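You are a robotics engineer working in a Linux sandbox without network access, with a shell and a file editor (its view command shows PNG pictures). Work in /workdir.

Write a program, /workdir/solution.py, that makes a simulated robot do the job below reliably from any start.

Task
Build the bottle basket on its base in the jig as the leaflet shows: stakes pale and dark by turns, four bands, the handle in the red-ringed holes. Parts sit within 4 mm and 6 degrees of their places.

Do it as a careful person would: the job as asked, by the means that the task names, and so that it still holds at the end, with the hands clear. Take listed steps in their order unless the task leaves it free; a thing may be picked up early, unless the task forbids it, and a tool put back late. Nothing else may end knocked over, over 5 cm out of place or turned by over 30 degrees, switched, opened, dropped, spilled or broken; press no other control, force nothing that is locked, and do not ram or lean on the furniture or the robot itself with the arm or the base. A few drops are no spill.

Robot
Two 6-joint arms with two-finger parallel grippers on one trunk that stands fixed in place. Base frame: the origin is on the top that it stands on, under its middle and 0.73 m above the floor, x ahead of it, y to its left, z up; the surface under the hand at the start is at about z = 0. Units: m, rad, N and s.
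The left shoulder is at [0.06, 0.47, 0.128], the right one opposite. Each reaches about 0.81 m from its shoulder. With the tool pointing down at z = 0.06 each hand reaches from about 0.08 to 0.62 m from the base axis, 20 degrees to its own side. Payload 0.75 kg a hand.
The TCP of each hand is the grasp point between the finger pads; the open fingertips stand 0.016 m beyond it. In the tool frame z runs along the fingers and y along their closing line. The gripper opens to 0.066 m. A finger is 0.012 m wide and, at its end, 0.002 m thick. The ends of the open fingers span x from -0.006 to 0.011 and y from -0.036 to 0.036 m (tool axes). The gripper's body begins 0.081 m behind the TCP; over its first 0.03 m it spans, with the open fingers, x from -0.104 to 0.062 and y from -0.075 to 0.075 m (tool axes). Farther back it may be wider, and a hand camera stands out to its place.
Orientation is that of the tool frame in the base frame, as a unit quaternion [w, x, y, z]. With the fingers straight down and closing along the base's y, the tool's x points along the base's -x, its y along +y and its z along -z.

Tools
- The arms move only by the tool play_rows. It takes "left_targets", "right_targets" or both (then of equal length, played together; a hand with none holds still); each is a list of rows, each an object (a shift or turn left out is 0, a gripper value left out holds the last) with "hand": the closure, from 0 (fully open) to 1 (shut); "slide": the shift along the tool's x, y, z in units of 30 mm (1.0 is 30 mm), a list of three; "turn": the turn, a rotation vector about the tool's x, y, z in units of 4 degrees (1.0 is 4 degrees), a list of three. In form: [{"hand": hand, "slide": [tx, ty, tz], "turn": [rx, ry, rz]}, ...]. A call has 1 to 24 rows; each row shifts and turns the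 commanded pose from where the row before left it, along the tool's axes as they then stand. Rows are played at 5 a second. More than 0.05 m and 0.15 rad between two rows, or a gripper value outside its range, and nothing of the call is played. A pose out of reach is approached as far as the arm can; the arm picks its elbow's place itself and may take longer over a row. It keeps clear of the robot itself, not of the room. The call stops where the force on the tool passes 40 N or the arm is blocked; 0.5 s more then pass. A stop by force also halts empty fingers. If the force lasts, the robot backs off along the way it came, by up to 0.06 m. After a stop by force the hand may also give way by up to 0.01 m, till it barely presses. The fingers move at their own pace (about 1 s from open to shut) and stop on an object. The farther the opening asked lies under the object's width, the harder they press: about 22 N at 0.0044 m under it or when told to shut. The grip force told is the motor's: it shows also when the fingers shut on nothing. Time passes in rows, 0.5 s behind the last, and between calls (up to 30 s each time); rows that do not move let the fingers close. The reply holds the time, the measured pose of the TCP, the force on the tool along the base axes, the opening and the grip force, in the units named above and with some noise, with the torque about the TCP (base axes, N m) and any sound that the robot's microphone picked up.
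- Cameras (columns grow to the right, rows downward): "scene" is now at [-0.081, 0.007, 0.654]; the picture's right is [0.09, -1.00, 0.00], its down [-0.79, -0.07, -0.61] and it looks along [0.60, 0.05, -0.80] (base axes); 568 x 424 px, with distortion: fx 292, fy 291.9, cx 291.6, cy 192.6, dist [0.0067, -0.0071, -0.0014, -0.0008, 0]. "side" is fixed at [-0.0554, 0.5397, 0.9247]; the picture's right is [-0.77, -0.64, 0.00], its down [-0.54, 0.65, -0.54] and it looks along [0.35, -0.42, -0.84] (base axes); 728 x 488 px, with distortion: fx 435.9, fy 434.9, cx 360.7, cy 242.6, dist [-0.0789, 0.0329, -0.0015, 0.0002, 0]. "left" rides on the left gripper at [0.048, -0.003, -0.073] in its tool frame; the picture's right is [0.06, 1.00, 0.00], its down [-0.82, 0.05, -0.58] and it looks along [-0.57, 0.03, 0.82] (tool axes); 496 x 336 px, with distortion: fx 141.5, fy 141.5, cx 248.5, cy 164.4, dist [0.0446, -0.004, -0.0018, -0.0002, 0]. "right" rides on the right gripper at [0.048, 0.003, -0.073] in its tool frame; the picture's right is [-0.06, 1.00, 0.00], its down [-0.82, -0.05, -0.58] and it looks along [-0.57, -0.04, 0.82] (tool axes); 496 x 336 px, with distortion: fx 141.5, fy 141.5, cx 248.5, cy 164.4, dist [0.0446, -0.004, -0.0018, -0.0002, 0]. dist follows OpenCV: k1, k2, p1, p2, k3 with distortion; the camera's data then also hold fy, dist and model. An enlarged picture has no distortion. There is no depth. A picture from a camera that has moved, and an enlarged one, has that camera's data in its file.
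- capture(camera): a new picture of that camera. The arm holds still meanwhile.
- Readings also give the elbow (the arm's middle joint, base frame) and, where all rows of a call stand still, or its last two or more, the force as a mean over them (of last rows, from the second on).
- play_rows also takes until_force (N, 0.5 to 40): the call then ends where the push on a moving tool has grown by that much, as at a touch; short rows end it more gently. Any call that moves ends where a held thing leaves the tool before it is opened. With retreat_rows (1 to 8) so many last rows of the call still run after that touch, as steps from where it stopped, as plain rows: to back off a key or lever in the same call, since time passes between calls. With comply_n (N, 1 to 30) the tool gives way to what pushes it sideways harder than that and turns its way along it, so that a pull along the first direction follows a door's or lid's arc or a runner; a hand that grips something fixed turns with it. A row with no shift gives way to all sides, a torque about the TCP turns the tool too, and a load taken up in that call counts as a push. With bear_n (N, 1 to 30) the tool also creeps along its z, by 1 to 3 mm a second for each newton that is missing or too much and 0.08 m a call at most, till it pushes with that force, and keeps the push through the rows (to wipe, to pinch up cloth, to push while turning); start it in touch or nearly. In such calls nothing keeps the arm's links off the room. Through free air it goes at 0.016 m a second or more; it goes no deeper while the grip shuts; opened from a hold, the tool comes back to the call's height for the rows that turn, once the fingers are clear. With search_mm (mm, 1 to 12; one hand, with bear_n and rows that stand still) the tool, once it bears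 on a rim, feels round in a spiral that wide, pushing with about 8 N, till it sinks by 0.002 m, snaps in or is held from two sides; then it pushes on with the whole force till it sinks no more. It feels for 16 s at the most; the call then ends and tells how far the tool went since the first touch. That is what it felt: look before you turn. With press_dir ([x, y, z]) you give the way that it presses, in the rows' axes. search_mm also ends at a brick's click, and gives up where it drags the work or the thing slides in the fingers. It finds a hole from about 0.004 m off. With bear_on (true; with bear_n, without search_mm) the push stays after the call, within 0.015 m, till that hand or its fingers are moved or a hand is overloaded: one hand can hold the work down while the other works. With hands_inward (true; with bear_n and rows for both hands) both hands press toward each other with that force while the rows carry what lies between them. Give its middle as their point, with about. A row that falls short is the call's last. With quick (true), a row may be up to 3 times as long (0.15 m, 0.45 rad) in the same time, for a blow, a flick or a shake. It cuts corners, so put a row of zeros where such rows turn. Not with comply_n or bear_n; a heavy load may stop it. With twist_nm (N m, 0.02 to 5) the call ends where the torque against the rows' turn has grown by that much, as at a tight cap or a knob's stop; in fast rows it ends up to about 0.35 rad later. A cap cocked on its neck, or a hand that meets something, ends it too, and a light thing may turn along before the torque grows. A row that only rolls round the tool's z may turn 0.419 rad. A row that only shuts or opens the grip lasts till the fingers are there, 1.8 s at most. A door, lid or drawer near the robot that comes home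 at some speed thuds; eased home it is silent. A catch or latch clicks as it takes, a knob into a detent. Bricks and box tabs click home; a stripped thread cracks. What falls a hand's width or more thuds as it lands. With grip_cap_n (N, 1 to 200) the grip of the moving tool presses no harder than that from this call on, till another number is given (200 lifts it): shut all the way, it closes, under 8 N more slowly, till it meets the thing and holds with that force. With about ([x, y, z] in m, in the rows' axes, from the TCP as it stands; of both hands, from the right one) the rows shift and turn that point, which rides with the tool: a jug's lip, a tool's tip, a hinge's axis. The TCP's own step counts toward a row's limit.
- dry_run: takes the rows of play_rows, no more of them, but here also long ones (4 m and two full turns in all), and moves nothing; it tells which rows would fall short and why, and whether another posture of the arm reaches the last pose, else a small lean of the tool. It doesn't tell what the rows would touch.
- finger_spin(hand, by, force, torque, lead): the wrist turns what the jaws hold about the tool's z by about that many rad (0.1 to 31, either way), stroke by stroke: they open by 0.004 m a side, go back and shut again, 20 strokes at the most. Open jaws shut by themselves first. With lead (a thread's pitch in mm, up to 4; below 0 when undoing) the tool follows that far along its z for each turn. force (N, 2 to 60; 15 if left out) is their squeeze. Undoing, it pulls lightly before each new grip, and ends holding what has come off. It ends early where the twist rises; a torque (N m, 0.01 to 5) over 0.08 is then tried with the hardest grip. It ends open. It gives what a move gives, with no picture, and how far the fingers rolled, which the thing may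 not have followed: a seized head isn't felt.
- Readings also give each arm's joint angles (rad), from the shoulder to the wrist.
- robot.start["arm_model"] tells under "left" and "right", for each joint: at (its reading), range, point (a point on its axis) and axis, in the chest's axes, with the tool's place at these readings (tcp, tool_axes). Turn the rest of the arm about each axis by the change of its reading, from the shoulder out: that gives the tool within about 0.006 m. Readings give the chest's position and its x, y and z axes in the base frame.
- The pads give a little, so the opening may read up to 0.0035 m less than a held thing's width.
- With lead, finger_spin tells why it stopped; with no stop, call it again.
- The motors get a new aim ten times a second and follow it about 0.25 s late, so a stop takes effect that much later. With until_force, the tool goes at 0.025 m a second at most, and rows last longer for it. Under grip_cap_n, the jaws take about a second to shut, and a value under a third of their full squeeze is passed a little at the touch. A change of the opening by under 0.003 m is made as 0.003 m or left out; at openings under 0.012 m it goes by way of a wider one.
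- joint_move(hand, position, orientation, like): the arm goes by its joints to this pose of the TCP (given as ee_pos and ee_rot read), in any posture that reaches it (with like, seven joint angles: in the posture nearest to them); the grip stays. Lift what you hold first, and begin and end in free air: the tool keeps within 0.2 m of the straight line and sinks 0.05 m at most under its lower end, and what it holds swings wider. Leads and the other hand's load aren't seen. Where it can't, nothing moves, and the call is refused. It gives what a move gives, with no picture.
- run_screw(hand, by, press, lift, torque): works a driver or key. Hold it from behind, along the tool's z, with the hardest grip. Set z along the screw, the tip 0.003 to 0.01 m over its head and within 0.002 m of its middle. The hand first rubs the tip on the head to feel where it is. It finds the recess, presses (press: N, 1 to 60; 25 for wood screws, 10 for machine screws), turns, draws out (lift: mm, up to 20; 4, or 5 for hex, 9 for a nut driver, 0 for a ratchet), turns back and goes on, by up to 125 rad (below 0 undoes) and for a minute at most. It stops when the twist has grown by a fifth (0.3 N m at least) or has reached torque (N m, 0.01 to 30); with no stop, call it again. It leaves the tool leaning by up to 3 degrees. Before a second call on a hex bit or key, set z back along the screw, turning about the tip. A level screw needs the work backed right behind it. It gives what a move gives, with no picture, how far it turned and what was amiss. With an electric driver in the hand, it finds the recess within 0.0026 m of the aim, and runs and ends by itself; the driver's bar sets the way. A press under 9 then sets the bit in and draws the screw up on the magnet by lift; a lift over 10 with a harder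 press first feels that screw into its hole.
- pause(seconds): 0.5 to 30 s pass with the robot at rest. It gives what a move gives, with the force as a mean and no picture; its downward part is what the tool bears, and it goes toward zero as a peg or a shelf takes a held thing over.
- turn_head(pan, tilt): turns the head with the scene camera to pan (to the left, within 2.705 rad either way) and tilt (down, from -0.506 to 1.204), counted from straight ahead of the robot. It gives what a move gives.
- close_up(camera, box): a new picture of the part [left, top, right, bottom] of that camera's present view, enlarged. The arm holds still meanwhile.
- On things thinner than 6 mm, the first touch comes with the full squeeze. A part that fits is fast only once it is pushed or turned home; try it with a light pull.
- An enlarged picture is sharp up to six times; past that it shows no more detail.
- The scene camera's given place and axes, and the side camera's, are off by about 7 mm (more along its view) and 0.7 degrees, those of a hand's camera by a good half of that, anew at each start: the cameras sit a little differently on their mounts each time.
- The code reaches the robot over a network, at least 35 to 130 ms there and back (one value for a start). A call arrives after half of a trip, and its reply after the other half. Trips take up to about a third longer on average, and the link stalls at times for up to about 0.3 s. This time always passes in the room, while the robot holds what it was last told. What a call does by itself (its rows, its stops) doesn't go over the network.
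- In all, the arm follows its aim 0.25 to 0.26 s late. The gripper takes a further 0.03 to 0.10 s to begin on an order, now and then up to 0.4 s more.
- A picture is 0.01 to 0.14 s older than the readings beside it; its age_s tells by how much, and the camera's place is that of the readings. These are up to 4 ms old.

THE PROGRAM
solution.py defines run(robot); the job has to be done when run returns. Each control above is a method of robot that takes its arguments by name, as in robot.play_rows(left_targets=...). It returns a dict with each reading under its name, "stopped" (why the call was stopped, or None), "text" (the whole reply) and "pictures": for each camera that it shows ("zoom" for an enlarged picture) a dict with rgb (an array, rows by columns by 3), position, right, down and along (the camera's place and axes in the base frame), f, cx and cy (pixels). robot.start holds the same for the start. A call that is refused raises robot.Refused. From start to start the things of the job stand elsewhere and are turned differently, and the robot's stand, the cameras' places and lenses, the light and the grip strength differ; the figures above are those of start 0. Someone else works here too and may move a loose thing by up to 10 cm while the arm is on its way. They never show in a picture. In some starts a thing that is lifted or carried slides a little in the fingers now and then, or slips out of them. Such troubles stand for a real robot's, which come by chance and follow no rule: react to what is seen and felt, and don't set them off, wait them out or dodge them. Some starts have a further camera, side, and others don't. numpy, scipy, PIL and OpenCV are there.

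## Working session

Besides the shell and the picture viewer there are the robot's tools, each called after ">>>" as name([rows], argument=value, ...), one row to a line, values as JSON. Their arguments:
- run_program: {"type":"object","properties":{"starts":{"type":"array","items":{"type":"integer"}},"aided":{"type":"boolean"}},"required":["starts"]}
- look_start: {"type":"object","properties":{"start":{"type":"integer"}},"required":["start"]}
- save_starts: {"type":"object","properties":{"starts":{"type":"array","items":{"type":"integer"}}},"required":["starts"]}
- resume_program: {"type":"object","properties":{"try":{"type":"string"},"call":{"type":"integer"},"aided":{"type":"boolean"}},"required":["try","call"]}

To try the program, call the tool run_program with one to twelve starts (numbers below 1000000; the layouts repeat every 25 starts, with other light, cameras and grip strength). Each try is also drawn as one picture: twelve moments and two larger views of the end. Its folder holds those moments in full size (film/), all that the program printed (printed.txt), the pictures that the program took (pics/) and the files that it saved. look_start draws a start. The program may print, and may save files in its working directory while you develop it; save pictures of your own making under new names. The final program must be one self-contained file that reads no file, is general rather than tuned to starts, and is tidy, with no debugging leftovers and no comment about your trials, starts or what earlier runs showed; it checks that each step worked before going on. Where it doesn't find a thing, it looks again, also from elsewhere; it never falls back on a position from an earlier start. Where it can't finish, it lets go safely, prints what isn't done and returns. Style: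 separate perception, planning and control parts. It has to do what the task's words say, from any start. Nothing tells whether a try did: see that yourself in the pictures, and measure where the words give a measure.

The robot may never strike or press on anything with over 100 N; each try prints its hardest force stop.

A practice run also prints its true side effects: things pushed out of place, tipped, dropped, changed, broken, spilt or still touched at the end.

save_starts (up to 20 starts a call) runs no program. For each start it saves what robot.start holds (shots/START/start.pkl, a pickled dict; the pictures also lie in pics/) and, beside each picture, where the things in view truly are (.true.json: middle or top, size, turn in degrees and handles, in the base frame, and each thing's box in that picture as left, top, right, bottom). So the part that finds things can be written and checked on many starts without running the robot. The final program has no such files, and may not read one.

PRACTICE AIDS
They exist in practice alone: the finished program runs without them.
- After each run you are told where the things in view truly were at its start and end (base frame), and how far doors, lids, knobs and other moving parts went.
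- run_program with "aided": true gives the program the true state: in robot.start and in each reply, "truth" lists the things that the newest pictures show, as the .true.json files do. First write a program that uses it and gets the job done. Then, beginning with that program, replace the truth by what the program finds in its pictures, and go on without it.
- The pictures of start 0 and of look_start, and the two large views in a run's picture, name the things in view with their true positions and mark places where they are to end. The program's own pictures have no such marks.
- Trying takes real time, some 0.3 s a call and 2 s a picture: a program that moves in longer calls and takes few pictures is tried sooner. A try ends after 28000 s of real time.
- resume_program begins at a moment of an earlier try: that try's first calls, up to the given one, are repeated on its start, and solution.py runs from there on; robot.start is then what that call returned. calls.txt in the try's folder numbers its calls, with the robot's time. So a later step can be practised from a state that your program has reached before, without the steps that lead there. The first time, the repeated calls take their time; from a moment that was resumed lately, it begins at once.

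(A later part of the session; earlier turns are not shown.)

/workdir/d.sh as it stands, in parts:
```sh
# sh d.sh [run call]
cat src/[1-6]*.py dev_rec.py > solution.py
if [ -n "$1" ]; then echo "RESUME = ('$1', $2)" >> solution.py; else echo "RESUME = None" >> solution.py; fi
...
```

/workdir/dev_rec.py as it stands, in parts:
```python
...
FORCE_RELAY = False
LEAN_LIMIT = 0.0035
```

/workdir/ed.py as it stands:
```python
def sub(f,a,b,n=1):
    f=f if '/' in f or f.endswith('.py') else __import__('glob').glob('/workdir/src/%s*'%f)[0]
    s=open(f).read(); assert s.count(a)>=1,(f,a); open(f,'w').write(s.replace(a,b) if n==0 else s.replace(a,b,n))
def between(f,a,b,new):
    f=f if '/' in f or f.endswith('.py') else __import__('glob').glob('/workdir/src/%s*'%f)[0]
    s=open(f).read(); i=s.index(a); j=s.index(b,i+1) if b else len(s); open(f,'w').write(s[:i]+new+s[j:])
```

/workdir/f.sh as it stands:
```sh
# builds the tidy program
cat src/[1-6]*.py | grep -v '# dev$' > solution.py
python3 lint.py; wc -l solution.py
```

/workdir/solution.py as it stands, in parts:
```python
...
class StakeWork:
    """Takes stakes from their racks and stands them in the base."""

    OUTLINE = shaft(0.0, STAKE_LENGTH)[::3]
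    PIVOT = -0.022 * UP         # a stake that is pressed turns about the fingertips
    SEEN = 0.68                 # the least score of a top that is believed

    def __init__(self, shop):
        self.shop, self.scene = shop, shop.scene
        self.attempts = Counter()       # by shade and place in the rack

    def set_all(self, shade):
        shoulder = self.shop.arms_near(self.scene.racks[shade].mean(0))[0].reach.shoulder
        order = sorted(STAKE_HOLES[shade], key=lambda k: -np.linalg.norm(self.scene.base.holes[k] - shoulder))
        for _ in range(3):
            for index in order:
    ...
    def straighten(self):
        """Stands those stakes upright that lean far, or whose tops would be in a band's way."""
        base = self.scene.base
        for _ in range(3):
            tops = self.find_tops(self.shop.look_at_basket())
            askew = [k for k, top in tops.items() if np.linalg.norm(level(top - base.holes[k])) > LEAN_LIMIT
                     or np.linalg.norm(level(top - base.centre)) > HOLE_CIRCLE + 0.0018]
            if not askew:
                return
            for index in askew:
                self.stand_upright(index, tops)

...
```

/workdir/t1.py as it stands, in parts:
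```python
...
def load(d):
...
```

>>> run_program(starts=[47,97,26,41,44,55,69,31], aided=true)

```text
start 47: the program ran to its end; ended at 1276 s after 1194 calls; force stops 0; side effects: none; picture: runs/044_start47/film.png
truly, at the start (base frame, m): pale stake middle [0.4, 0.161, 0.069], turned -90.0 degrees; pale stake middle [0.44, 0.161, 0.069], turned -90.0 degrees; pale stake middle [0.4, 0.127, 0.069], turned -90.0 degrees; pale stake middle [0.44, 0.127, 0.069], turned -90.0 degrees; pale stake middle [0.4, 0.093, 0.069], turned -90.0 degrees; pale stake middle [0.441, 0.092, 0.069], turned -90.0 degrees; pale stake middle [0.399, 0.058, 0.069], turned -90.0 degrees; pale stake middle [0.44, 0.059, 0.069], turned -90.0 degrees; dark stake middle [0.4, -0.241, 0.069], turned -90.0 degrees; dark stake middle [0.44, -0.241, 0.069], turned -90.0 degrees; dark stake middle [0.4, -0.275, 0.069], turned -90.0 degrees; dark stake middle [0.44, -0.275, 0.069], turned -90.0 degrees; dark stake middle [0.4, -0.309, 0.069], turned -90.0 degrees; dark stake middle [0.44, -0.309, 0.069], turned -90.0 degrees; black woven band middle [0.166, -0.256, 0.012], turned -106.0 degrees; striped woven band middle [0.37, 0.291, 0.012], turned 3.0 degrees
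truly, at the end (base frame, m): pale stake middle [0.407, -0.112, 0.073], turned -92.0 degrees; pale stake middle [0.407, -0.069, 0.073], turned -107.0 degrees; pale stake middle [0.334, -0.144, 0.073], turned -68.0 degrees; pale stake middle [0.377, -0.039, 0.073], turned -96.0 degrees; pale stake middle [0.302, -0.113, 0.073], turned -94.0 degrees; pale stake middle [0.302, -0.068, 0.073], turned -79.0 degrees; pale stake middle [0.378, -0.144, 0.073], turned -99.0 degrees; pale stake middle [0.333, -0.037, 0.073], turned -106.0 degrees; dark stake middle [0.315, -0.049, 0.073], turned -71.0 degrees; dark stake middle [0.315, -0.131, 0.073], turned -67.0 degrees; dark stake middle [0.412, -0.089, 0.073], turned -64.0 degrees; dark stake middle [0.298, -0.091, 0.073], turned -47.0 degrees; dark stake middle [0.396, -0.051, 0.073], turned -23.0 degrees; dark stake middle [0.397, -0.13, 0.073], turned -89.0 degrees; black woven band middle [0.354, -0.091, 0.038], turned 121.0 degrees; striped woven band middle [0.356, -0.091, 0.062], turned 29.0 degrees
The basket is built.

AGAIN=19 MISS=7 upright=5 nudge=2 crown=1 calls 1194

start 97: the program ran to its end; ended at 1054 s after 910 calls; force stops 0; side effects: none; picture: runs/044_start97/film.png
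truly, at the start (base frame, m): pale stake middle [0.4, 0.161, 0.069], turned -90.0 degrees; pale stake middle [0.44, 0.161, 0.069], turned -90.0 degrees; pale stake middle [0.4, 0.127, 0.069], turned -90.0 degrees; pale stake middle [0.44, 0.127, 0.069], turned -90.0 degrees; pale stake middle [0.4, 0.093, 0.069], turned -90.0 degrees; pale stake middle [0.441, 0.092, 0.069], turned -90.0 degrees; pale stake middle [0.399, 0.058, 0.069], turned -90.0 degrees; pale stake middle [0.44, 0.059, 0.069], turned -90.0 degrees; dark stake middle [0.4, -0.241, 0.069], turned -90.0 degrees; dark stake middle [0.44, -0.241, 0.069], turned -90.0 degrees; dark stake middle [0.4, -0.275, 0.069], turned -90.0 degrees; dark stake middle [0.44, -0.275, 0.069], turned -90.0 degrees; dark stake middle [0.4, -0.309, 0.069], turned -90.0 degrees; dark stake middle [0.44, -0.309, 0.069], turned -90.0 degrees; black woven band middle [0.166, -0.256, 0.012], turned -106.0 degrees; striped woven band middle [0.37, 0.292, 0.012], turned 3.0 degrees
truly, at the end (base frame, m): pale stake middle [0.408, -0.112, 0.073], turned -80.0 degrees; pale stake middle [0.408, -0.068, 0.073], turned -101.0 degrees; pale stake middle [0.332, -0.143, 0.073], turned -101.0 degrees; pale stake middle [0.377, -0.036, 0.073], turned -102.0 degrees; pale stake middle [0.301, -0.112, 0.073], turned -89.0 degrees; pale stake middle [0.301, -0.068, 0.073], turned -78.0 degrees; pale stake middle [0.376, -0.142, 0.073], turned -75.0 degrees; pale stake middle [0.333, -0.036, 0.073], turned -106.0 degrees; dark stake middle [0.314, -0.049, 0.073], turned -77.0 degrees; dark stake middle [0.313, -0.131, 0.073], turned -78.0 degrees; dark stake middle [0.412, -0.09, 0.073], turned -88.0 degrees; dark stake middle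 [0.297, -0.09, 0.073], turned -30.0 degrees; dark stake middle [0.396, -0.049, 0.073], turned -24.0 degrees; dark stake middle [0.395, -0.131, 0.073], turned -90.0 degrees; black woven band middle [0.354, -0.089, 0.038], turned 133.0 degrees; striped woven band middle [0.356, -0.09, 0.062], turned 36.0 degrees
The basket is built.

AGAIN=15 upright=5 nudge=1 calls 910

start 26: the program ran to its end; ended at 1036 s after 925 calls; force stops 0; side effects: none; picture: runs/044_start26/film.png
truly, at the start (base frame, m): pale stake middle [0.4, 0.211, 0.069], turned -90.0 degrees; pale stake middle [0.44, 0.211, 0.069], turned -90.0 degrees; pale stake middle [0.4, 0.177, 0.069], turned -90.0 degrees; pale stake middle [0.44, 0.177, 0.069], turned -90.0 degrees; pale stake middle [0.4, 0.143, 0.069], turned -90.0 degrees; pale stake middle [0.441, 0.142, 0.069], turned -90.0 degrees; pale stake middle [0.399, 0.108, 0.069], turned -90.0 degrees; pale stake middle [0.44, 0.109, 0.069], turned -90.0 degrees; dark stake middle [0.4, -0.191, 0.069], turned -90.0 degrees; dark stake middle [0.44, -0.191, 0.069], turned -90.0 degrees; dark stake middle [0.4, -0.225, 0.069], turned -90.0 degrees; dark stake middle [0.44, -0.225, 0.069], turned -90.0 degrees; dark stake middle [0.4, -0.259, 0.069], turned -90.0 degrees; dark stake middle [0.44, -0.259, 0.069], turned -90.0 degrees; black woven band middle [0.267, -0.244, 0.012], turned -125.0 degrees; striped woven band middle [0.234, 0.38, 0.012], turned 168.0 degrees
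truly, at the end (base frame, m): pale stake middle [0.377, -0.094, 0.073], turned -68.0 degrees; pale stake middle [0.333, -0.094, 0.073], turned -78.0 degrees; pale stake middle [0.409, -0.062, 0.073], turned -38.0 degrees; pale stake middle [0.302, -0.062, 0.073], turned -127.0 degrees; pale stake middle [0.409, -0.018, 0.073], turned -82.0 degrees; pale stake middle [0.302, -0.018, 0.073], turned -74.0 degrees; pale stake middle [0.377, 0.013, 0.073], turned -97.0 degrees; pale stake middle [0.334, 0.012, 0.073], turned -104.0 degrees; dark stake middle [0.396, -0.081, 0.073], turned -85.0 degrees; dark stake middle [0.314, -0.081, 0.073], turned -76.0 degrees; dark stake middle [0.413, -0.04, 0.073], turned -84.0 degrees; dark stake middle [0.298, -0.04, 0.073], turned -73.0 degrees; dark stake middle [0.396, 0.001, 0.073], turned -23.0 degrees; dark stake middle [0.316, 0.0, 0.073], turned -56.0 degrees; black woven band middle [0.356, -0.04, 0.038], turned -151.0 degrees; striped woven band middle [0.355, -0.04, 0.062], turned -107.0 degrees
The basket is built.

AGAIN=16 MISS=1 upright=3 nudge=2 crown=2 calls 925

start 41: the program ran to its end; ended at 1034 s after 944 calls; force stops 0; side effects: none; picture: runs/044_start41/film.png
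truly, at the start (base frame, m): pale stake middle [0.35, 0.211, 0.069], turned -90.0 degrees; pale stake middle [0.39, 0.211, 0.069], turned -90.0 degrees; pale stake middle [0.35, 0.177, 0.069], turned -90.0 degrees; pale stake middle [0.39, 0.177, 0.069], turned -90.0 degrees; pale stake middle [0.35, 0.143, 0.069], turned -90.0 degrees; pale stake middle [0.391, 0.142, 0.069], turned -90.0 degrees; pale stake middle [0.349, 0.108, 0.069], turned -90.0 degrees; pale stake middle [0.39, 0.109, 0.069], turned -90.0 degrees; dark stake middle [0.35, -0.191, 0.069], turned -90.0 degrees; dark stake middle [0.39, -0.191, 0.069], turned -90.0 degrees; dark stake middle [0.35, -0.225, 0.069], turned -90.0 degrees; dark stake middle [0.39, -0.225, 0.069], turned -90.0 degrees; dark stake middle [0.35, -0.259, 0.069], turned -90.0 degrees; dark stake middle [0.39, -0.259, 0.069], turned -90.0 degrees; black woven band middle [0.088, -0.166, 0.012], turned 111.0 degrees; striped woven band middle [0.242, 0.356, 0.012], turned 122.0 degrees
truly, at the end (base frame, m): pale stake middle [0.327, -0.094, 0.073], turned -104.0 degrees; pale stake middle [0.283, -0.094, 0.073], turned -83.0 degrees; pale stake middle [0.359, -0.062, 0.073], turned -127.0 degrees; pale stake middle [0.251, -0.062, 0.073], turned -121.0 degrees; pale stake middle [0.358, -0.018, 0.073], turned -105.0 degrees; pale stake middle [0.251, -0.018, 0.073], turned -74.0 degrees; pale stake middle [0.327, 0.014, 0.073], turned -99.0 degrees; pale stake middle [0.283, 0.014, 0.073], turned -111.0 degrees; dark stake middle [0.346, -0.081, 0.073], turned -82.0 degrees; dark stake middle [0.265, -0.08, 0.073], turned -72.0 degrees; dark stake middle [0.363, -0.04, 0.073], turned -81.0 degrees; dark stake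 middle [0.247, -0.04, 0.073], turned -67.0 degrees; dark stake middle [0.346, 0.001, 0.073], turned -107.0 degrees; dark stake middle [0.264, 0.001, 0.073], turned -60.0 degrees; black woven band middle [0.304, -0.041, 0.038], turned 29.0 degrees; striped woven band middle [0.305, -0.039, 0.062], turned -138.0 degrees
The basket is built.

AGAIN=11 upright=3 nudge=1 crown=4 calls 944

start 44: the program ran to its end; ended at 983 s after 875 calls; force stops 0; side effects: none; picture: runs/044_start44/film.png
truly, at the start (base frame, m): pale stake middle [0.4, 0.261, 0.069], turned -90.0 degrees; pale stake middle [0.44, 0.261, 0.069], turned -90.0 degrees; pale stake middle [0.4, 0.227, 0.069], turned -90.0 degrees; pale stake middle [0.44, 0.227, 0.069], turned -90.0 degrees; pale stake middle [0.4, 0.193, 0.069], turned -90.0 degrees; pale stake middle [0.441, 0.192, 0.069], turned -90.0 degrees; pale stake middle [0.399, 0.158, 0.069], turned -90.0 degrees; pale stake middle [0.44, 0.159, 0.069], turned -90.0 degrees; dark stake middle [0.4, -0.141, 0.069], turned -90.0 degrees; dark stake middle [0.44, -0.141, 0.069], turned -90.0 degrees; dark stake middle [0.4, -0.175, 0.069], turned -90.0 degrees; dark stake middle [0.44, -0.175, 0.069], turned -90.0 degrees; dark stake middle [0.4, -0.209, 0.069], turned -90.0 degrees; dark stake middle [0.44, -0.209, 0.069], turned -90.0 degrees; black woven band middle [0.118, -0.158, 0.012], turned -134.0 degrees; striped woven band middle [0.353, 0.418, 0.012], turned 88.0 degrees
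truly, at the end (base frame, m): pale stake middle [0.377, -0.044, 0.073], turned -106.0 degrees; pale stake middle [0.333, -0.044, 0.073], turned -99.0 degrees; pale stake middle [0.408, -0.012, 0.073], turned -71.0 degrees; pale stake middle [0.301, -0.013, 0.073], turned -114.0 degrees; pale stake middle [0.409, 0.032, 0.073], turned -107.0 degrees; pale stake middle [0.301, 0.032, 0.073], turned -83.0 degrees; pale stake middle [0.377, 0.064, 0.073], turned -99.0 degrees; pale stake middle [0.333, 0.064, 0.073], turned -112.0 degrees; dark stake middle [0.396, -0.031, 0.073], turned -83.0 degrees; dark stake middle [0.314, -0.031, 0.073], turned -75.0 degrees; dark stake middle [0.413, 0.01, 0.073], turned -111.0 degrees; dark stake middle [0.297, 0.01, 0.073], turned -72.0 degrees; dark stake middle [0.396, 0.051, 0.073], turned -108.0 degrees; dark stake middle [0.314, 0.051, 0.073], turned -71.0 degrees; black woven band middle [0.356, 0.009, 0.038], turned 152.0 degrees; striped woven band middle [0.353, 0.009, 0.062], turned 92.0 degrees
The basket is built.

AGAIN=16 upright=2 calls 875

start 55: the program ran to its end; ended at 1165 s after 1034 calls; force stops 0; side effects: none; picture: runs/044_start55/film.png
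truly, at the start (base frame, m): pale stake middle [0.4, 0.311, 0.069], turned -90.0 degrees; pale stake middle [0.44, 0.311, 0.069], turned -90.0 degrees; pale stake middle [0.4, 0.277, 0.069], turned -90.0 degrees; pale stake middle [0.44, 0.277, 0.069], turned -90.0 degrees; pale stake middle [0.4, 0.243, 0.069], turned -90.0 degrees; pale stake middle [0.441, 0.242, 0.069], turned -90.0 degrees; pale stake middle [0.399, 0.208, 0.069], turned -90.0 degrees; pale stake middle [0.44, 0.209, 0.069], turned -90.0 degrees; dark stake middle [0.4, -0.091, 0.069], turned -90.0 degrees; dark stake middle [0.44, -0.091, 0.069], turned -90.0 degrees; dark stake middle [0.4, -0.125, 0.069], turned -90.0 degrees; dark stake middle [0.44, -0.125, 0.069], turned -90.0 degrees; dark stake middle [0.4, -0.159, 0.069], turned -90.0 degrees; dark stake middle [0.44, -0.159, 0.069], turned -90.0 degrees; black woven band middle [0.234, -0.124, 0.012], turned -109.0 degrees; striped woven band middle [0.273, 0.515, 0.012], turned 21.0 degrees
truly, at the end (base frame, m): pale stake middle [0.377, 0.006, 0.073], turned -128.0 degrees; pale stake middle [0.409, 0.082, 0.073], turned -128.0 degrees; pale stake middle [0.409, 0.038, 0.073], turned -92.0 degrees; pale stake middle [0.301, 0.038, 0.073], turned -145.0 degrees; pale stake middle [0.333, 0.006, 0.073], turned -110.0 degrees; pale stake middle [0.301, 0.082, 0.073], turned -92.0 degrees; pale stake middle [0.377, 0.113, 0.073], turned -96.0 degrees; pale stake middle [0.333, 0.114, 0.073], turned -103.0 degrees; dark stake middle [0.396, 0.019, 0.073], turned -81.0 degrees; dark stake middle [0.314, 0.019, 0.073], turned -74.0 degrees; dark stake middle [0.413, 0.06, 0.073], turned -107.0 degrees; dark stake middle [0.297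, 0.06, 0.073], turned -68.0 degrees; dark stake middle [0.396, 0.101, 0.073], turned -37.0 degrees; dark stake middle [0.314, 0.101, 0.073], turned -58.0 degrees; black woven band middle [0.354, 0.057, 0.038], turned -169.0 degrees; striped woven band middle [0.356, 0.059, 0.062], turned 75.0 degrees
The basket is built.

AGAIN=8 upright=7 nudge=2 crown=5 calls 1034

start 69: the program ran to its end; ended at 1085 s after 1013 calls; force stops 0; side effects: none; picture: runs/044_start69/film.png
truly, at the start (base frame, m): pale stake middle [0.4, 0.261, 0.069], turned -90.0 degrees; pale stake middle [0.44, 0.261, 0.069], turned -90.0 degrees; pale stake middle [0.4, 0.227, 0.069], turned -90.0 degrees; pale stake middle [0.44, 0.227, 0.069], turned -90.0 degrees; pale stake middle [0.4, 0.193, 0.069], turned -90.0 degrees; pale stake middle [0.441, 0.192, 0.069], turned -90.0 degrees; pale stake middle [0.399, 0.158, 0.069], turned -90.0 degrees; pale stake middle [0.44, 0.159, 0.069], turned -90.0 degrees; dark stake middle [0.4, -0.141, 0.069], turned -90.0 degrees; dark stake middle [0.44, -0.141, 0.069], turned -90.0 degrees; dark stake middle [0.4, -0.175, 0.069], turned -90.0 degrees; dark stake middle [0.44, -0.175, 0.069], turned -90.0 degrees; dark stake middle [0.4, -0.209, 0.069], turned -90.0 degrees; dark stake middle [0.44, -0.209, 0.069], turned -90.0 degrees; black woven band middle [0.118, -0.158, 0.012], turned -134.0 degrees; striped woven band middle [0.353, 0.418, 0.012], turned 88.0 degrees
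truly, at the end (base frame, m): pale stake middle [0.377, -0.044, 0.073], turned -134.0 degrees; pale stake middle [0.332, -0.044, 0.073], turned -102.0 degrees; pale stake middle [0.408, -0.013, 0.073], turned -93.0 degrees; pale stake middle [0.301, -0.012, 0.073], turned -129.0 degrees; pale stake middle [0.408, 0.031, 0.073], turned -66.0 degrees; pale stake middle [0.301, 0.032, 0.073], turned -69.0 degrees; pale stake middle [0.377, 0.061, 0.073], turned -96.0 degrees; pale stake middle [0.333, 0.063, 0.073], turned -101.0 degrees; dark stake middle [0.396, -0.032, 0.073], turned -85.0 degrees; dark stake middle [0.313, -0.031, 0.073], turned -74.0 degrees; dark stake middle [0.413, 0.009, 0.073], turned -92.0 degrees; dark stake middle [0.297, 0.01, 0.073], turned -70.0 degrees; dark stake middle [0.395, 0.049, 0.073], turned -108.0 degrees; dark stake middle [0.314, 0.051, 0.073], turned -70.0 degrees; black woven band middle [0.355, 0.008, 0.038], turned 151.0 degrees; striped woven band middle [0.353, 0.009, 0.062], turned 92.0 degrees
Trying again, because the striped band was not gripped.
The basket is built.

AGAIN=15 MISS=1 upright=4 nudge=1 TROUBLE=1 crown=1 calls 1013

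start 31: the program ran to its end; ended at 1128 s after 1035 calls; force stops 0; side effects: none; picture: runs/044_start31/film.png
truly, at the start (base frame, m): pale stake middle [0.4, 0.261, 0.069], turned -90.0 degrees; pale stake middle [0.44, 0.261, 0.069], turned -90.0 degrees; pale stake middle [0.4, 0.227, 0.069], turned -90.0 degrees; pale stake middle [0.44, 0.227, 0.069], turned -90.0 degrees; pale stake middle [0.4, 0.193, 0.069], turned -90.0 degrees; pale stake middle [0.441, 0.192, 0.069], turned -90.0 degrees; pale stake middle [0.399, 0.158, 0.069], turned -90.0 degrees; pale stake middle [0.44, 0.159, 0.069], turned -90.0 degrees; dark stake middle [0.4, -0.141, 0.069], turned -90.0 degrees; dark stake middle [0.44, -0.141, 0.069], turned -90.0 degrees; dark stake middle [0.4, -0.175, 0.069], turned -90.0 degrees; dark stake middle [0.44, -0.175, 0.069], turned -90.0 degrees; dark stake middle [0.4, -0.209, 0.069], turned -90.0 degrees; dark stake middle [0.44, -0.209, 0.069], turned -90.0 degrees; black woven band middle [0.141, -0.142, 0.012], turned 90.0 degrees; striped woven band middle [0.251, 0.396, 0.012], turned -175.0 degrees
truly, at the end (base frame, m): pale stake middle [0.378, -0.044, 0.073], turned -126.0 degrees; pale stake middle [0.334, -0.044, 0.073], turned -108.0 degrees; pale stake middle [0.409, -0.012, 0.073], turned -89.0 degrees; pale stake middle [0.302, -0.013, 0.073], turned -119.0 degrees; pale stake middle [0.409, 0.032, 0.073], turned -68.0 degrees; pale stake middle [0.302, 0.032, 0.073], turned -52.0 degrees; pale stake middle [0.378, 0.063, 0.073], turned -97.0 degrees; pale stake middle [0.334, 0.063, 0.073], turned -98.0 degrees; dark stake middle [0.397, -0.031, 0.073], turned -83.0 degrees; dark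 stake middle [0.315, -0.031, 0.073], turned -71.0 degrees; dark stake middle [0.414, 0.01, 0.073], turned -81.0 degrees; dark stake middle [0.298, 0.01, 0.073], turned -71.0 degrees; dark stake middle [0.397, 0.051, 0.073], turned -47.0 degrees; dark stake middle [0.315, 0.051, 0.073], turned -51.0 degrees; black woven band middle [0.356, 0.009, 0.038], turned 45.0 degrees; striped woven band middle [0.356, 0.01, 0.062], turned -67.0 degrees
Trying again, because the striped band was not gripped.
The basket is built.

AGAIN=14 MISS=2 upright=7 TROUBLE=1 crown=1 calls 1035
```

```bash
cd /workdir; python3 q63.py 044; for d in runs/044_*; do echo == $d; grep -E "^tops|upright" $d/notes.txt | cut -c1-150 | uniq; done
```

```text
044_start26 14 lean: 2 
044_start31 14 lean: 0 
044_start41 14 lean: 0 
044_start44 14 lean: 0 
044_start47 14 lean: 4 
044_start55 14 lean: 0 
044_start69 14 lean: 2 
044_start97 14 lean: 1 
== runs/044_start26
tops
tops 3[3.9 1.8] 5[0.3 3.3] 11[-1.5 3.3]
tops 3[3.9 1.8] 5[0.3 3.3] 11[-1.2 3.3]
upright 551 3 right 0 12.0 [3.4 -2.6] op 5.80 [1.2 -2.1 0.1] [-0.5 -1.7 0.5] [-1.2 -1.4 1.8] 
upright 565 11 right 10 10.5 [2.5 2.4] op 5.80 [1.6 2.6 -0.1] [1.2 2.4 -0.0] [1.4 1.3 0.2] 
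tops 5[0.6 3.0]
tops
tops 9[-0.9 2.1]
tops 2[2.4 -3.6] 9[-0.9 1.8]
upright 749 2 right 10 10.9 [-1.4 -4.1] op 5.80 [-1.4 -0.9 0.6] [-1.3 -0.4 1.0] [-1.1 -0.2 1.2] 
tops
== runs/044_start31
tops 10[4.8 0.0]
tops 10[4.5 0.0]
tops 10[4.8 0.0]
upright 624 10 right 10 11.3 [3.0 -3.7] op 5.80 [1.0 -2.9 0.6] [-0.3 -2.3 1.2] [-0.6 -1.4 1.7] 
tops
tops 2[4.5 -4.8] 4[4.5 -0.9] 12[-3.3 -0.9] 3[3.6 -3.3] 5[3.6 -0.9]
upright 690 2 right 20 10.2 [-1.3 -6.5] op 5.80 [-1.8 -0.5 0.5] [-0.7 0.2 3.7] 
upright 703 4 left 0 10.4 [1.2 4.4] op 5.80 [0.4 0.3 1.9] 
upright 716 3 right 10 11.3 [-1.3 -4.7] op 5.80 [-1.4 -3.3 5.0] [0.2 -3.3 5.5] [0.2 -2.9 3.2] 
upright 731 5 left 10 11.3 [2.5 2.8] op 5.80 [0.6 1.6 0.1] [-0.1 1.2 1.2] 
tops 12[-2.7 -1.2]
tops 12[-3.0 -1.2]
tops 6[3.9 1.5] 12[-2.7 -1.2] 7[3.0 3.0]
upright 811 6 left 10 10.5 [1.6 3.9] op 5.80 [1.0 1.9 1.6] [0.1 1.8 1.4] [-0.4 1.6 3.0] 
upright 825 7 right 0 11.2 [4.2 -0.8] op 5.60 [0.9 -1.8 0.0] [-0.6 -1.7 0.0] [-1.3 -1.7 0.3] 
tops
== runs/044_start41
tops 2[-3.3 -5.1] 4[3.3 2.4]
tops 4[3.3 2.4] 15[1.8 -3.6]
upright 556 4 right 0 11.2 [2.9 -2.9] op 5.70 [-0.4 -0.1 0.3] 
upright 568 15 left 0 10.7 [3.5 -1.9] op 5.70 [0.3 -0.1 1.5] 
tops
tops 6[2.4 2.1] 5[3.6 0.9] 7[1.8 2.4]
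upright 682 5 left 10 11.3 [0.4 3.7] op 5.80 [-0.6 2.0 0.1] [-0.4 1.5 1.3] [-0.2 1.4 2.2] 
tops 6[2.4 2.1] 7[1.5 1.8]
tops 6[2.4 2.1] 7[2.4 0.9]
tops 7[1.5 1.5]
== runs/044_start44
tops
tops 11[-3.3 3.6] 15[2.1 -3.9]
tops 11[-3.0 3.6] 15[2.1 -3.9]
upright 576 11 right 20 10.2 [1.6 4.4] op 5.40 [0.7 0.6 0.0] 
upright 588 15 left 0 11.2 [3.9 -2.0] op 5.50 [0.1 0.0 2.4] 
tops
== runs/044_start47
tops
tops 12[3.0 3.6] 11[0.9 -4.8] 15[0.9 -4.8]
upright 675 12 left 40 6.4 [-2.1 4.2] op 5.60 [-1.8 2.6 -0.1] [-0.1 2.5 0.3] [0.8 1.7 -0.3] 
upright 689 11 right 0 12.0 [-2.8 -4.0] op 5.60 [-2.3 -0.7 4.0] [-2.1 -0.7 3.5] [-1.7 -0.5 3.0] 
upright 705 15 left 30 8.4 [3.5 -3.4] op 5.40 [1.2 0.4 0.0] [0.1 0.1 -0.1] 
tops 15[5.1 -1.5]
upright 721 15 left 30 9.1 [4.8 2.4] op 5.40 [1.4 1.0 -0.1] [0.8 1.1 -0.1] [0.6 1.0 -0.1] 
tops
tops 10[-3.0 3.3] 9[0.0 3.0] 11[-2.4 0.9]
upright 855 10 right 0 12.0 [0.3 4.5] op 5.80 [-1.7 1.0 0.1] [-1.4 0.7 0.2] [-0.5 0.7 1.6] 
tops 9[0.0 2.7] 11[-2.4 0.6]
tops 9[0.0 2.4] 11[-2.4 0.6]
== runs/044_start55
tops 2[-1.5 -5.4]
tops 2[-1.2 -5.4]
tops 2[-1.2 -5.1]
upright 528 2 right 30 7.6 [-4.7 -2.3] op 5.70 [-1.5 -0.7 4.5] [-1.1 -0.1 3.4] 
tops
tops 14[-2.7 -3.0]
upright 594 14 left 0 12.0 [0.5 -4.0] op 5.70 [-0.6 -1.7 0.0] [-1.1 -1.4 0.4] [0.1 -0.8 2.2] 
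tops
tops 6[2.1 2.1] 5[3.3 1.8] 7[0.9 3.0] 9[0.6 3.9]
upright 667 5 left 0 12.0 [0.0 3.8] op 5.70 [-0.2 2.1 0.1] [-1.4 1.7 1.1] [-1.2 1.6 1.3] 
upright 681 9 right 20 9.3 [2.6 2.9] op 5.70 [1.1 0.1 0.2] 
tops 6[2.1 2.1] 7[0.9 3.0]
tops 2[2.4 -4.8] 6[2.1 2.1] 7[0.9 3.0] 15[-2.4 -5.4]
upright 753 2 right 30 6.2 [-1.4 -5.2] op 5.70 [-0.6 -1.5 0.5] [0.4 -0.6 1.7] 
upright 766 15 left 0 11.6 [1.8 -5.6] op 5.70 [0.9 -1.8 -0.1] [-0.1 -1.1 1.2] 
tops 2[0.0 -6.0] 7[0.9 3.0]
upright 782 2 right 30 5.8 [-4.6 -3.8] op 5.70 [-0.8 -2.0 0.3] [1.4 -0.7 0.9] [1.4 -0.5 1.0] 
tops 7[0.9 3.0]
== runs/044_start69
tops 12[0.3 3.6]
tops 3[-3.3 2.4] 15[0.0 4.2]
tops 3[-3.0 2.4] 15[0.0 4.2]
upright 636 3 right 10 11.3 [0.9 3.7] op 5.70 [-1.0 0.6 2.0] 
upright 648 15 left 0 12.0 [-3.3 2.6] op 5.70 [-2.6 2.6 2.7] [-1.9 2.5 2.8] [-1.2 2.5 2.4] 
tops
tops 2[3.0 -2.7] 3[5.1 -2.1]
upright 768 2 right 20 9.4 [-1.1 -3.9] op 5.70 [-2.0 -2.2 2.9] [-1.3 -1.6 3.8] [1.4 -0.7 4.5] 
upright 782 3 right 10 11.3 [0.3 -5.5] op 5.70 [-1.2 -2.1 -0.1] [-1.0 -1.8 -0.1] [-0.7 -1.4 0.0] 
tops
== runs/044_start97
tops
tops 6[-5.7 -0.6] 12[-0.3 3.0] 5[-1.2 -5.7] 7[-2.4 4.2] 9[3.6 0.6] 13[-1.8 2.1]
upright 558 6 left 40 5.8 [-2.4 -5.2] op 5.70 [-1.8 -3.6 0.1] [-1.2 -3.0 0.5] [-0.4 -2.0 0.9] 
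upright 572 5 left 30 6.0 [4.3 -3.9] op 5.60 [0.6 -1.5 0.1] [0.1 -1.7 0.1] [0.0 -1.4 0.1] 
upright 586 7 right 0 3.6 [2.4 4.2] op 5.70 [1.0 1.7 0.0] [0.1 0.9 0.2] 
upright 601 9 right 0 12.0 [2.9 -2.2] op 5.60 [0.5 -0.3 0.1] 
tops
tops 10[-5.1 3.0] 9[-1.5 2.7]
upright 726 10 right 0 12.0 [-1.3 5.8] op 5.70 [-1.7 1.1 0.1] [-1.0 1.0 0.3] [-0.5 0.6 2.1] 
tops 9[-1.5 2.7]
tops 9[-1.8 2.7]
```

```bash
cd /workdir && for s in 69 31; do grep -E "TROUBLE" -A3 runs/044_start$s/notes.txt | cut -c1-330; done
python3 - <<'E'
import pickle,re,numpy as np
for s in (69,31):
    d='runs/044_start%d'%s; start,log=pickle.load(open(d+'/rec.pkl','rb')); n=int(re.search(r'TROUBLE (\d+)',open(d+'/notes.txt').read()).group(1))
    for i in range(n-22,n+14):
        b=[(t['name'][:7],t['centre'][:2]) for t in log[i][2].get('truth',[]) if 'striped' in t['name'] and t['centre'][2]<0.02]
        if log[i][0] in('close_up','capture'): print(s,i,log[i][0],log[i][1]['camera'],b)
E
```

```text
[('red', '[161.2 197.7]'), ('striped', '[280.5 -370.9]')] lean 6 right lying [-0.7 -1.8 -0.2] 0.63 op 0.00 TROUBLE 814 the striped band was not gripped

816 striped 
tops
[('red', '[128.9 92.1]'), ('striped', '[203.6 -333.8]'), ('striped', '[258.7 389.0]')] lean 6 left lying [1.3 1.1 2.2] 0.64 op 0.00 TROUBLE 764 the striped band was not gripped

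766 striped 
tops 12[-3.0 -1.2]
69 797 close_up scene []
69 798 capture scene []
69 799 close_up scene []
69 800 close_up scene []
69 804 close_up right []
69 816 close_up scene []
69 817 capture scene []
69 818 close_up scene []
69 819 close_up scene []
69 823 close_up right []
31 746 close_up scene [('striped', [0.251, 0.396])]
31 747 capture scene [('striped', [0.251, 0.396])]
31 748 close_up scene [('striped', [0.251, 0.396])]
31 749 close_up scene [('striped', [0.251, 0.396])]
31 750 close_up scene [('striped', [0.251, 0.396])]
31 754 close_up left [('striped', [0.251, 0.396])]
31 766 close_up scene [('striped', [0.208, 0.346])]
31 767 capture scene [('striped', [0.208, 0.346])]
31 768 close_up scene [('striped', [0.208, 0.346])]
31 769 close_up scene [('striped', [0.208, 0.346])]
31 770 close_up scene [('striped', [0.208, 0.346])]
31 774 close_up left [('striped', [0.208, 0.346])]
```

```bash
cd /workdir && grep -A3 "^816 striped" runs/044_start69/notes.txt | cut -c1-120; python3 - <<'E'
from ed import *
sub('60','''    SEEN = 0.68                 # the least score of a top that is believed
''','''    SEEN = 0.68                 # the least score of a top that is believed
    ASKEW = 0.005               # how far a top may stand off its place
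''')
sub('60','> LEAN_LIMIT','> self.ASKEW')
sub('dev_rec.py','LEAN_LIMIT = 0.0035\n','')
E
sh f.sh; grep -n "FORCE_RELAY\|note(\|checkpoint\|truth\|restore" solution.py; sed -n '/^class StakeWork/,/^class HandleWork/p' solution.py | sed -n '120,215p'; cp -r src old/src_v10
```

```text
816 striped 
tops
[('red', '[161.1 197.7]'), ('striped', '[279.6 -304.5]')] lean 6 right lying [-0.6 -0.2 0.9] 0.61 op 2.20 held [-6.3 -0.
    seated [-0.1 0.2 0.0] 0.60 ([0.354, 0.011, 0.062], 0) 
unused: ['run']
undefined: []
2209 solution.py
        for shade, indices in STAKE_HOLES.items():
            for index in self.scene.stakes.intersection(indices):
                top, score = find_stake_top(view, base.holes[index], shade, wood)
                if score > self.SEEN:
                    tops[index] = top
        return tops

    def check(self):
        """Marks those holes as empty that are seen to be so. The hands look too, if a top is missing."""
        scene, view = self.scene, self.shop.look_at_basket()

        def empty(view, indices):
            return {k for k in indices if locate_hole(view, scene.base.holes[k], 0.003) is not None}

        scene.stakes -= empty(view, scene.stakes)
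        doubtful = scene.stakes - set(self.find_tops(view))
        for arm, wanted in itertools.product(self.shop.arms, SURVEY_VIEWS[1:3]):
            target = viewing_pose(arm.reach, scene.base.centre, wanted, scene.pillars())
            if doubtful & scene.stakes and target is not None:
                self.shop.travel(arm, target)
                scene.stakes -= empty(arm.look(scene.base.outline), doubtful)

    def straighten(self):
        """Stands those stakes upright that lean far, or whose tops would be in a band's way."""
        base = self.scene.base
        for _ in range(3):
            tops = self.find_tops(self.shop.look_at_basket())
            askew = [k for k, top in tops.items() if np.linalg.norm(level(top - base.holes[k])) > self.ASKEW
                     or np.linalg.norm(level(top - base.centre)) > HOLE_CIRCLE + 0.0018]
            if not askew:
                return
            for index in askew:
                self.stand_upright(index, tops)

    def stand_upright(self, index, tops):
        """Takes a stake by its top and brings that over its hole."""
        scene, top = self.scene, tops.pop(index)
        others = [pillar(tops.get(k, scene.base.holes[k]), STAKE_RADIUS, STAKE_TOP) for k in scene.stakes - {index}]
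        plans = [(*plan, arm) for arm in self.shop.arms if (plan := plan_top_hold(arm.reach, top, others))]
        if not plans:
            return
        _, hold, frame, arm = max(plans, key=lambda plan: plan[0])
        load = Load("stake", self.OUTLINE, 2 * STAKE_RADIUS, frame, BASE_TOP - HOLE_FLOOR)
        arm.grip(0.016)
        self.shop.travel(arm, shifted(frame @ hold, 0.03 * UP))
        if arm.pinch(load, hold):
            load.origin = pose(at_height(scene.base.holes[index], STAKE_TOP), frame[:3, :3])
            for _ in range(3):
                arm.move(arm.placing(shifted(load.origin, 0.002 * UP)), 0.003)
                if np.linalg.norm(level(arm.carried[:3, 3] - load.origin[:3, 3])) < 0.0012:
                    break
            arm.grip(0.016)
            arm.rise(0.03, 0.01)


class BandWork:
    """Lays the bands round the stakes."""

    OUTLINE = np.vstack([band_wall(24, 0.0), band_wall(24, BAND_HEIGHT)])
    SEEN = 0.4                  # the least score of a band that is believed

    def __init__(self, shop, stakes):
        self.shop, self.scene, self.stakes = shop, shop.scene, stakes

    def set_next(self):
        colour = BAND_ORDER[self.scene.layers]
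        self.stakes.straighten()
        arm, plan = self.choose(self.find(colour), colour)
        self.take(arm, plan, colour)
        self.slip_over(arm, plan)
        arm.move(arm.placing(plan.place), 0.006)
        arm.grip(0.009)
        arm.rise(STAKE_TOP + 0.01 - plan.place[2, 3], 0.012)
        self.centre_top_band()
        self.scene.layers += 1

    def find(self, colour):
        """The middle of a band of this colour on the table. Notes where the others lie."""
        scene = self.scene
        self.shop.clear_view()
        for view in self.shop.head_views():
            scene.loose_bands = []
            for middle, score in band_candidates(view, scene.base.centre - (0.1, 0, 0)):
                if score < 0.6 or np.linalg.norm(middle - scene.base.centre) < JIG_RADIUS:
                    continue
                near = self.shop.head.look(circle(middle, 0.095))
                frame, score = fit_band([near], pose(middle), TOP, (0.004, 0.004, 0.0005, 0.003, 0.003, 0.001))
                if score > self.SEEN:
                    scene.loose_bands.append((band_colour(near, frame), level(frame[:3, 3])))
            for k in np.argsort([-middle[1] for _, middle in scene.loose_bands]):
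                if scene.loose_bands[k][0] == colour:
                    return scene.loose_bands.pop(k)[1]
        raise Trouble(f"no {colour} band was found")

    def choose(self, middle, colour):
        """An arm and its plan. If neither reaches both band and basket, one moves the band for the other."""
```

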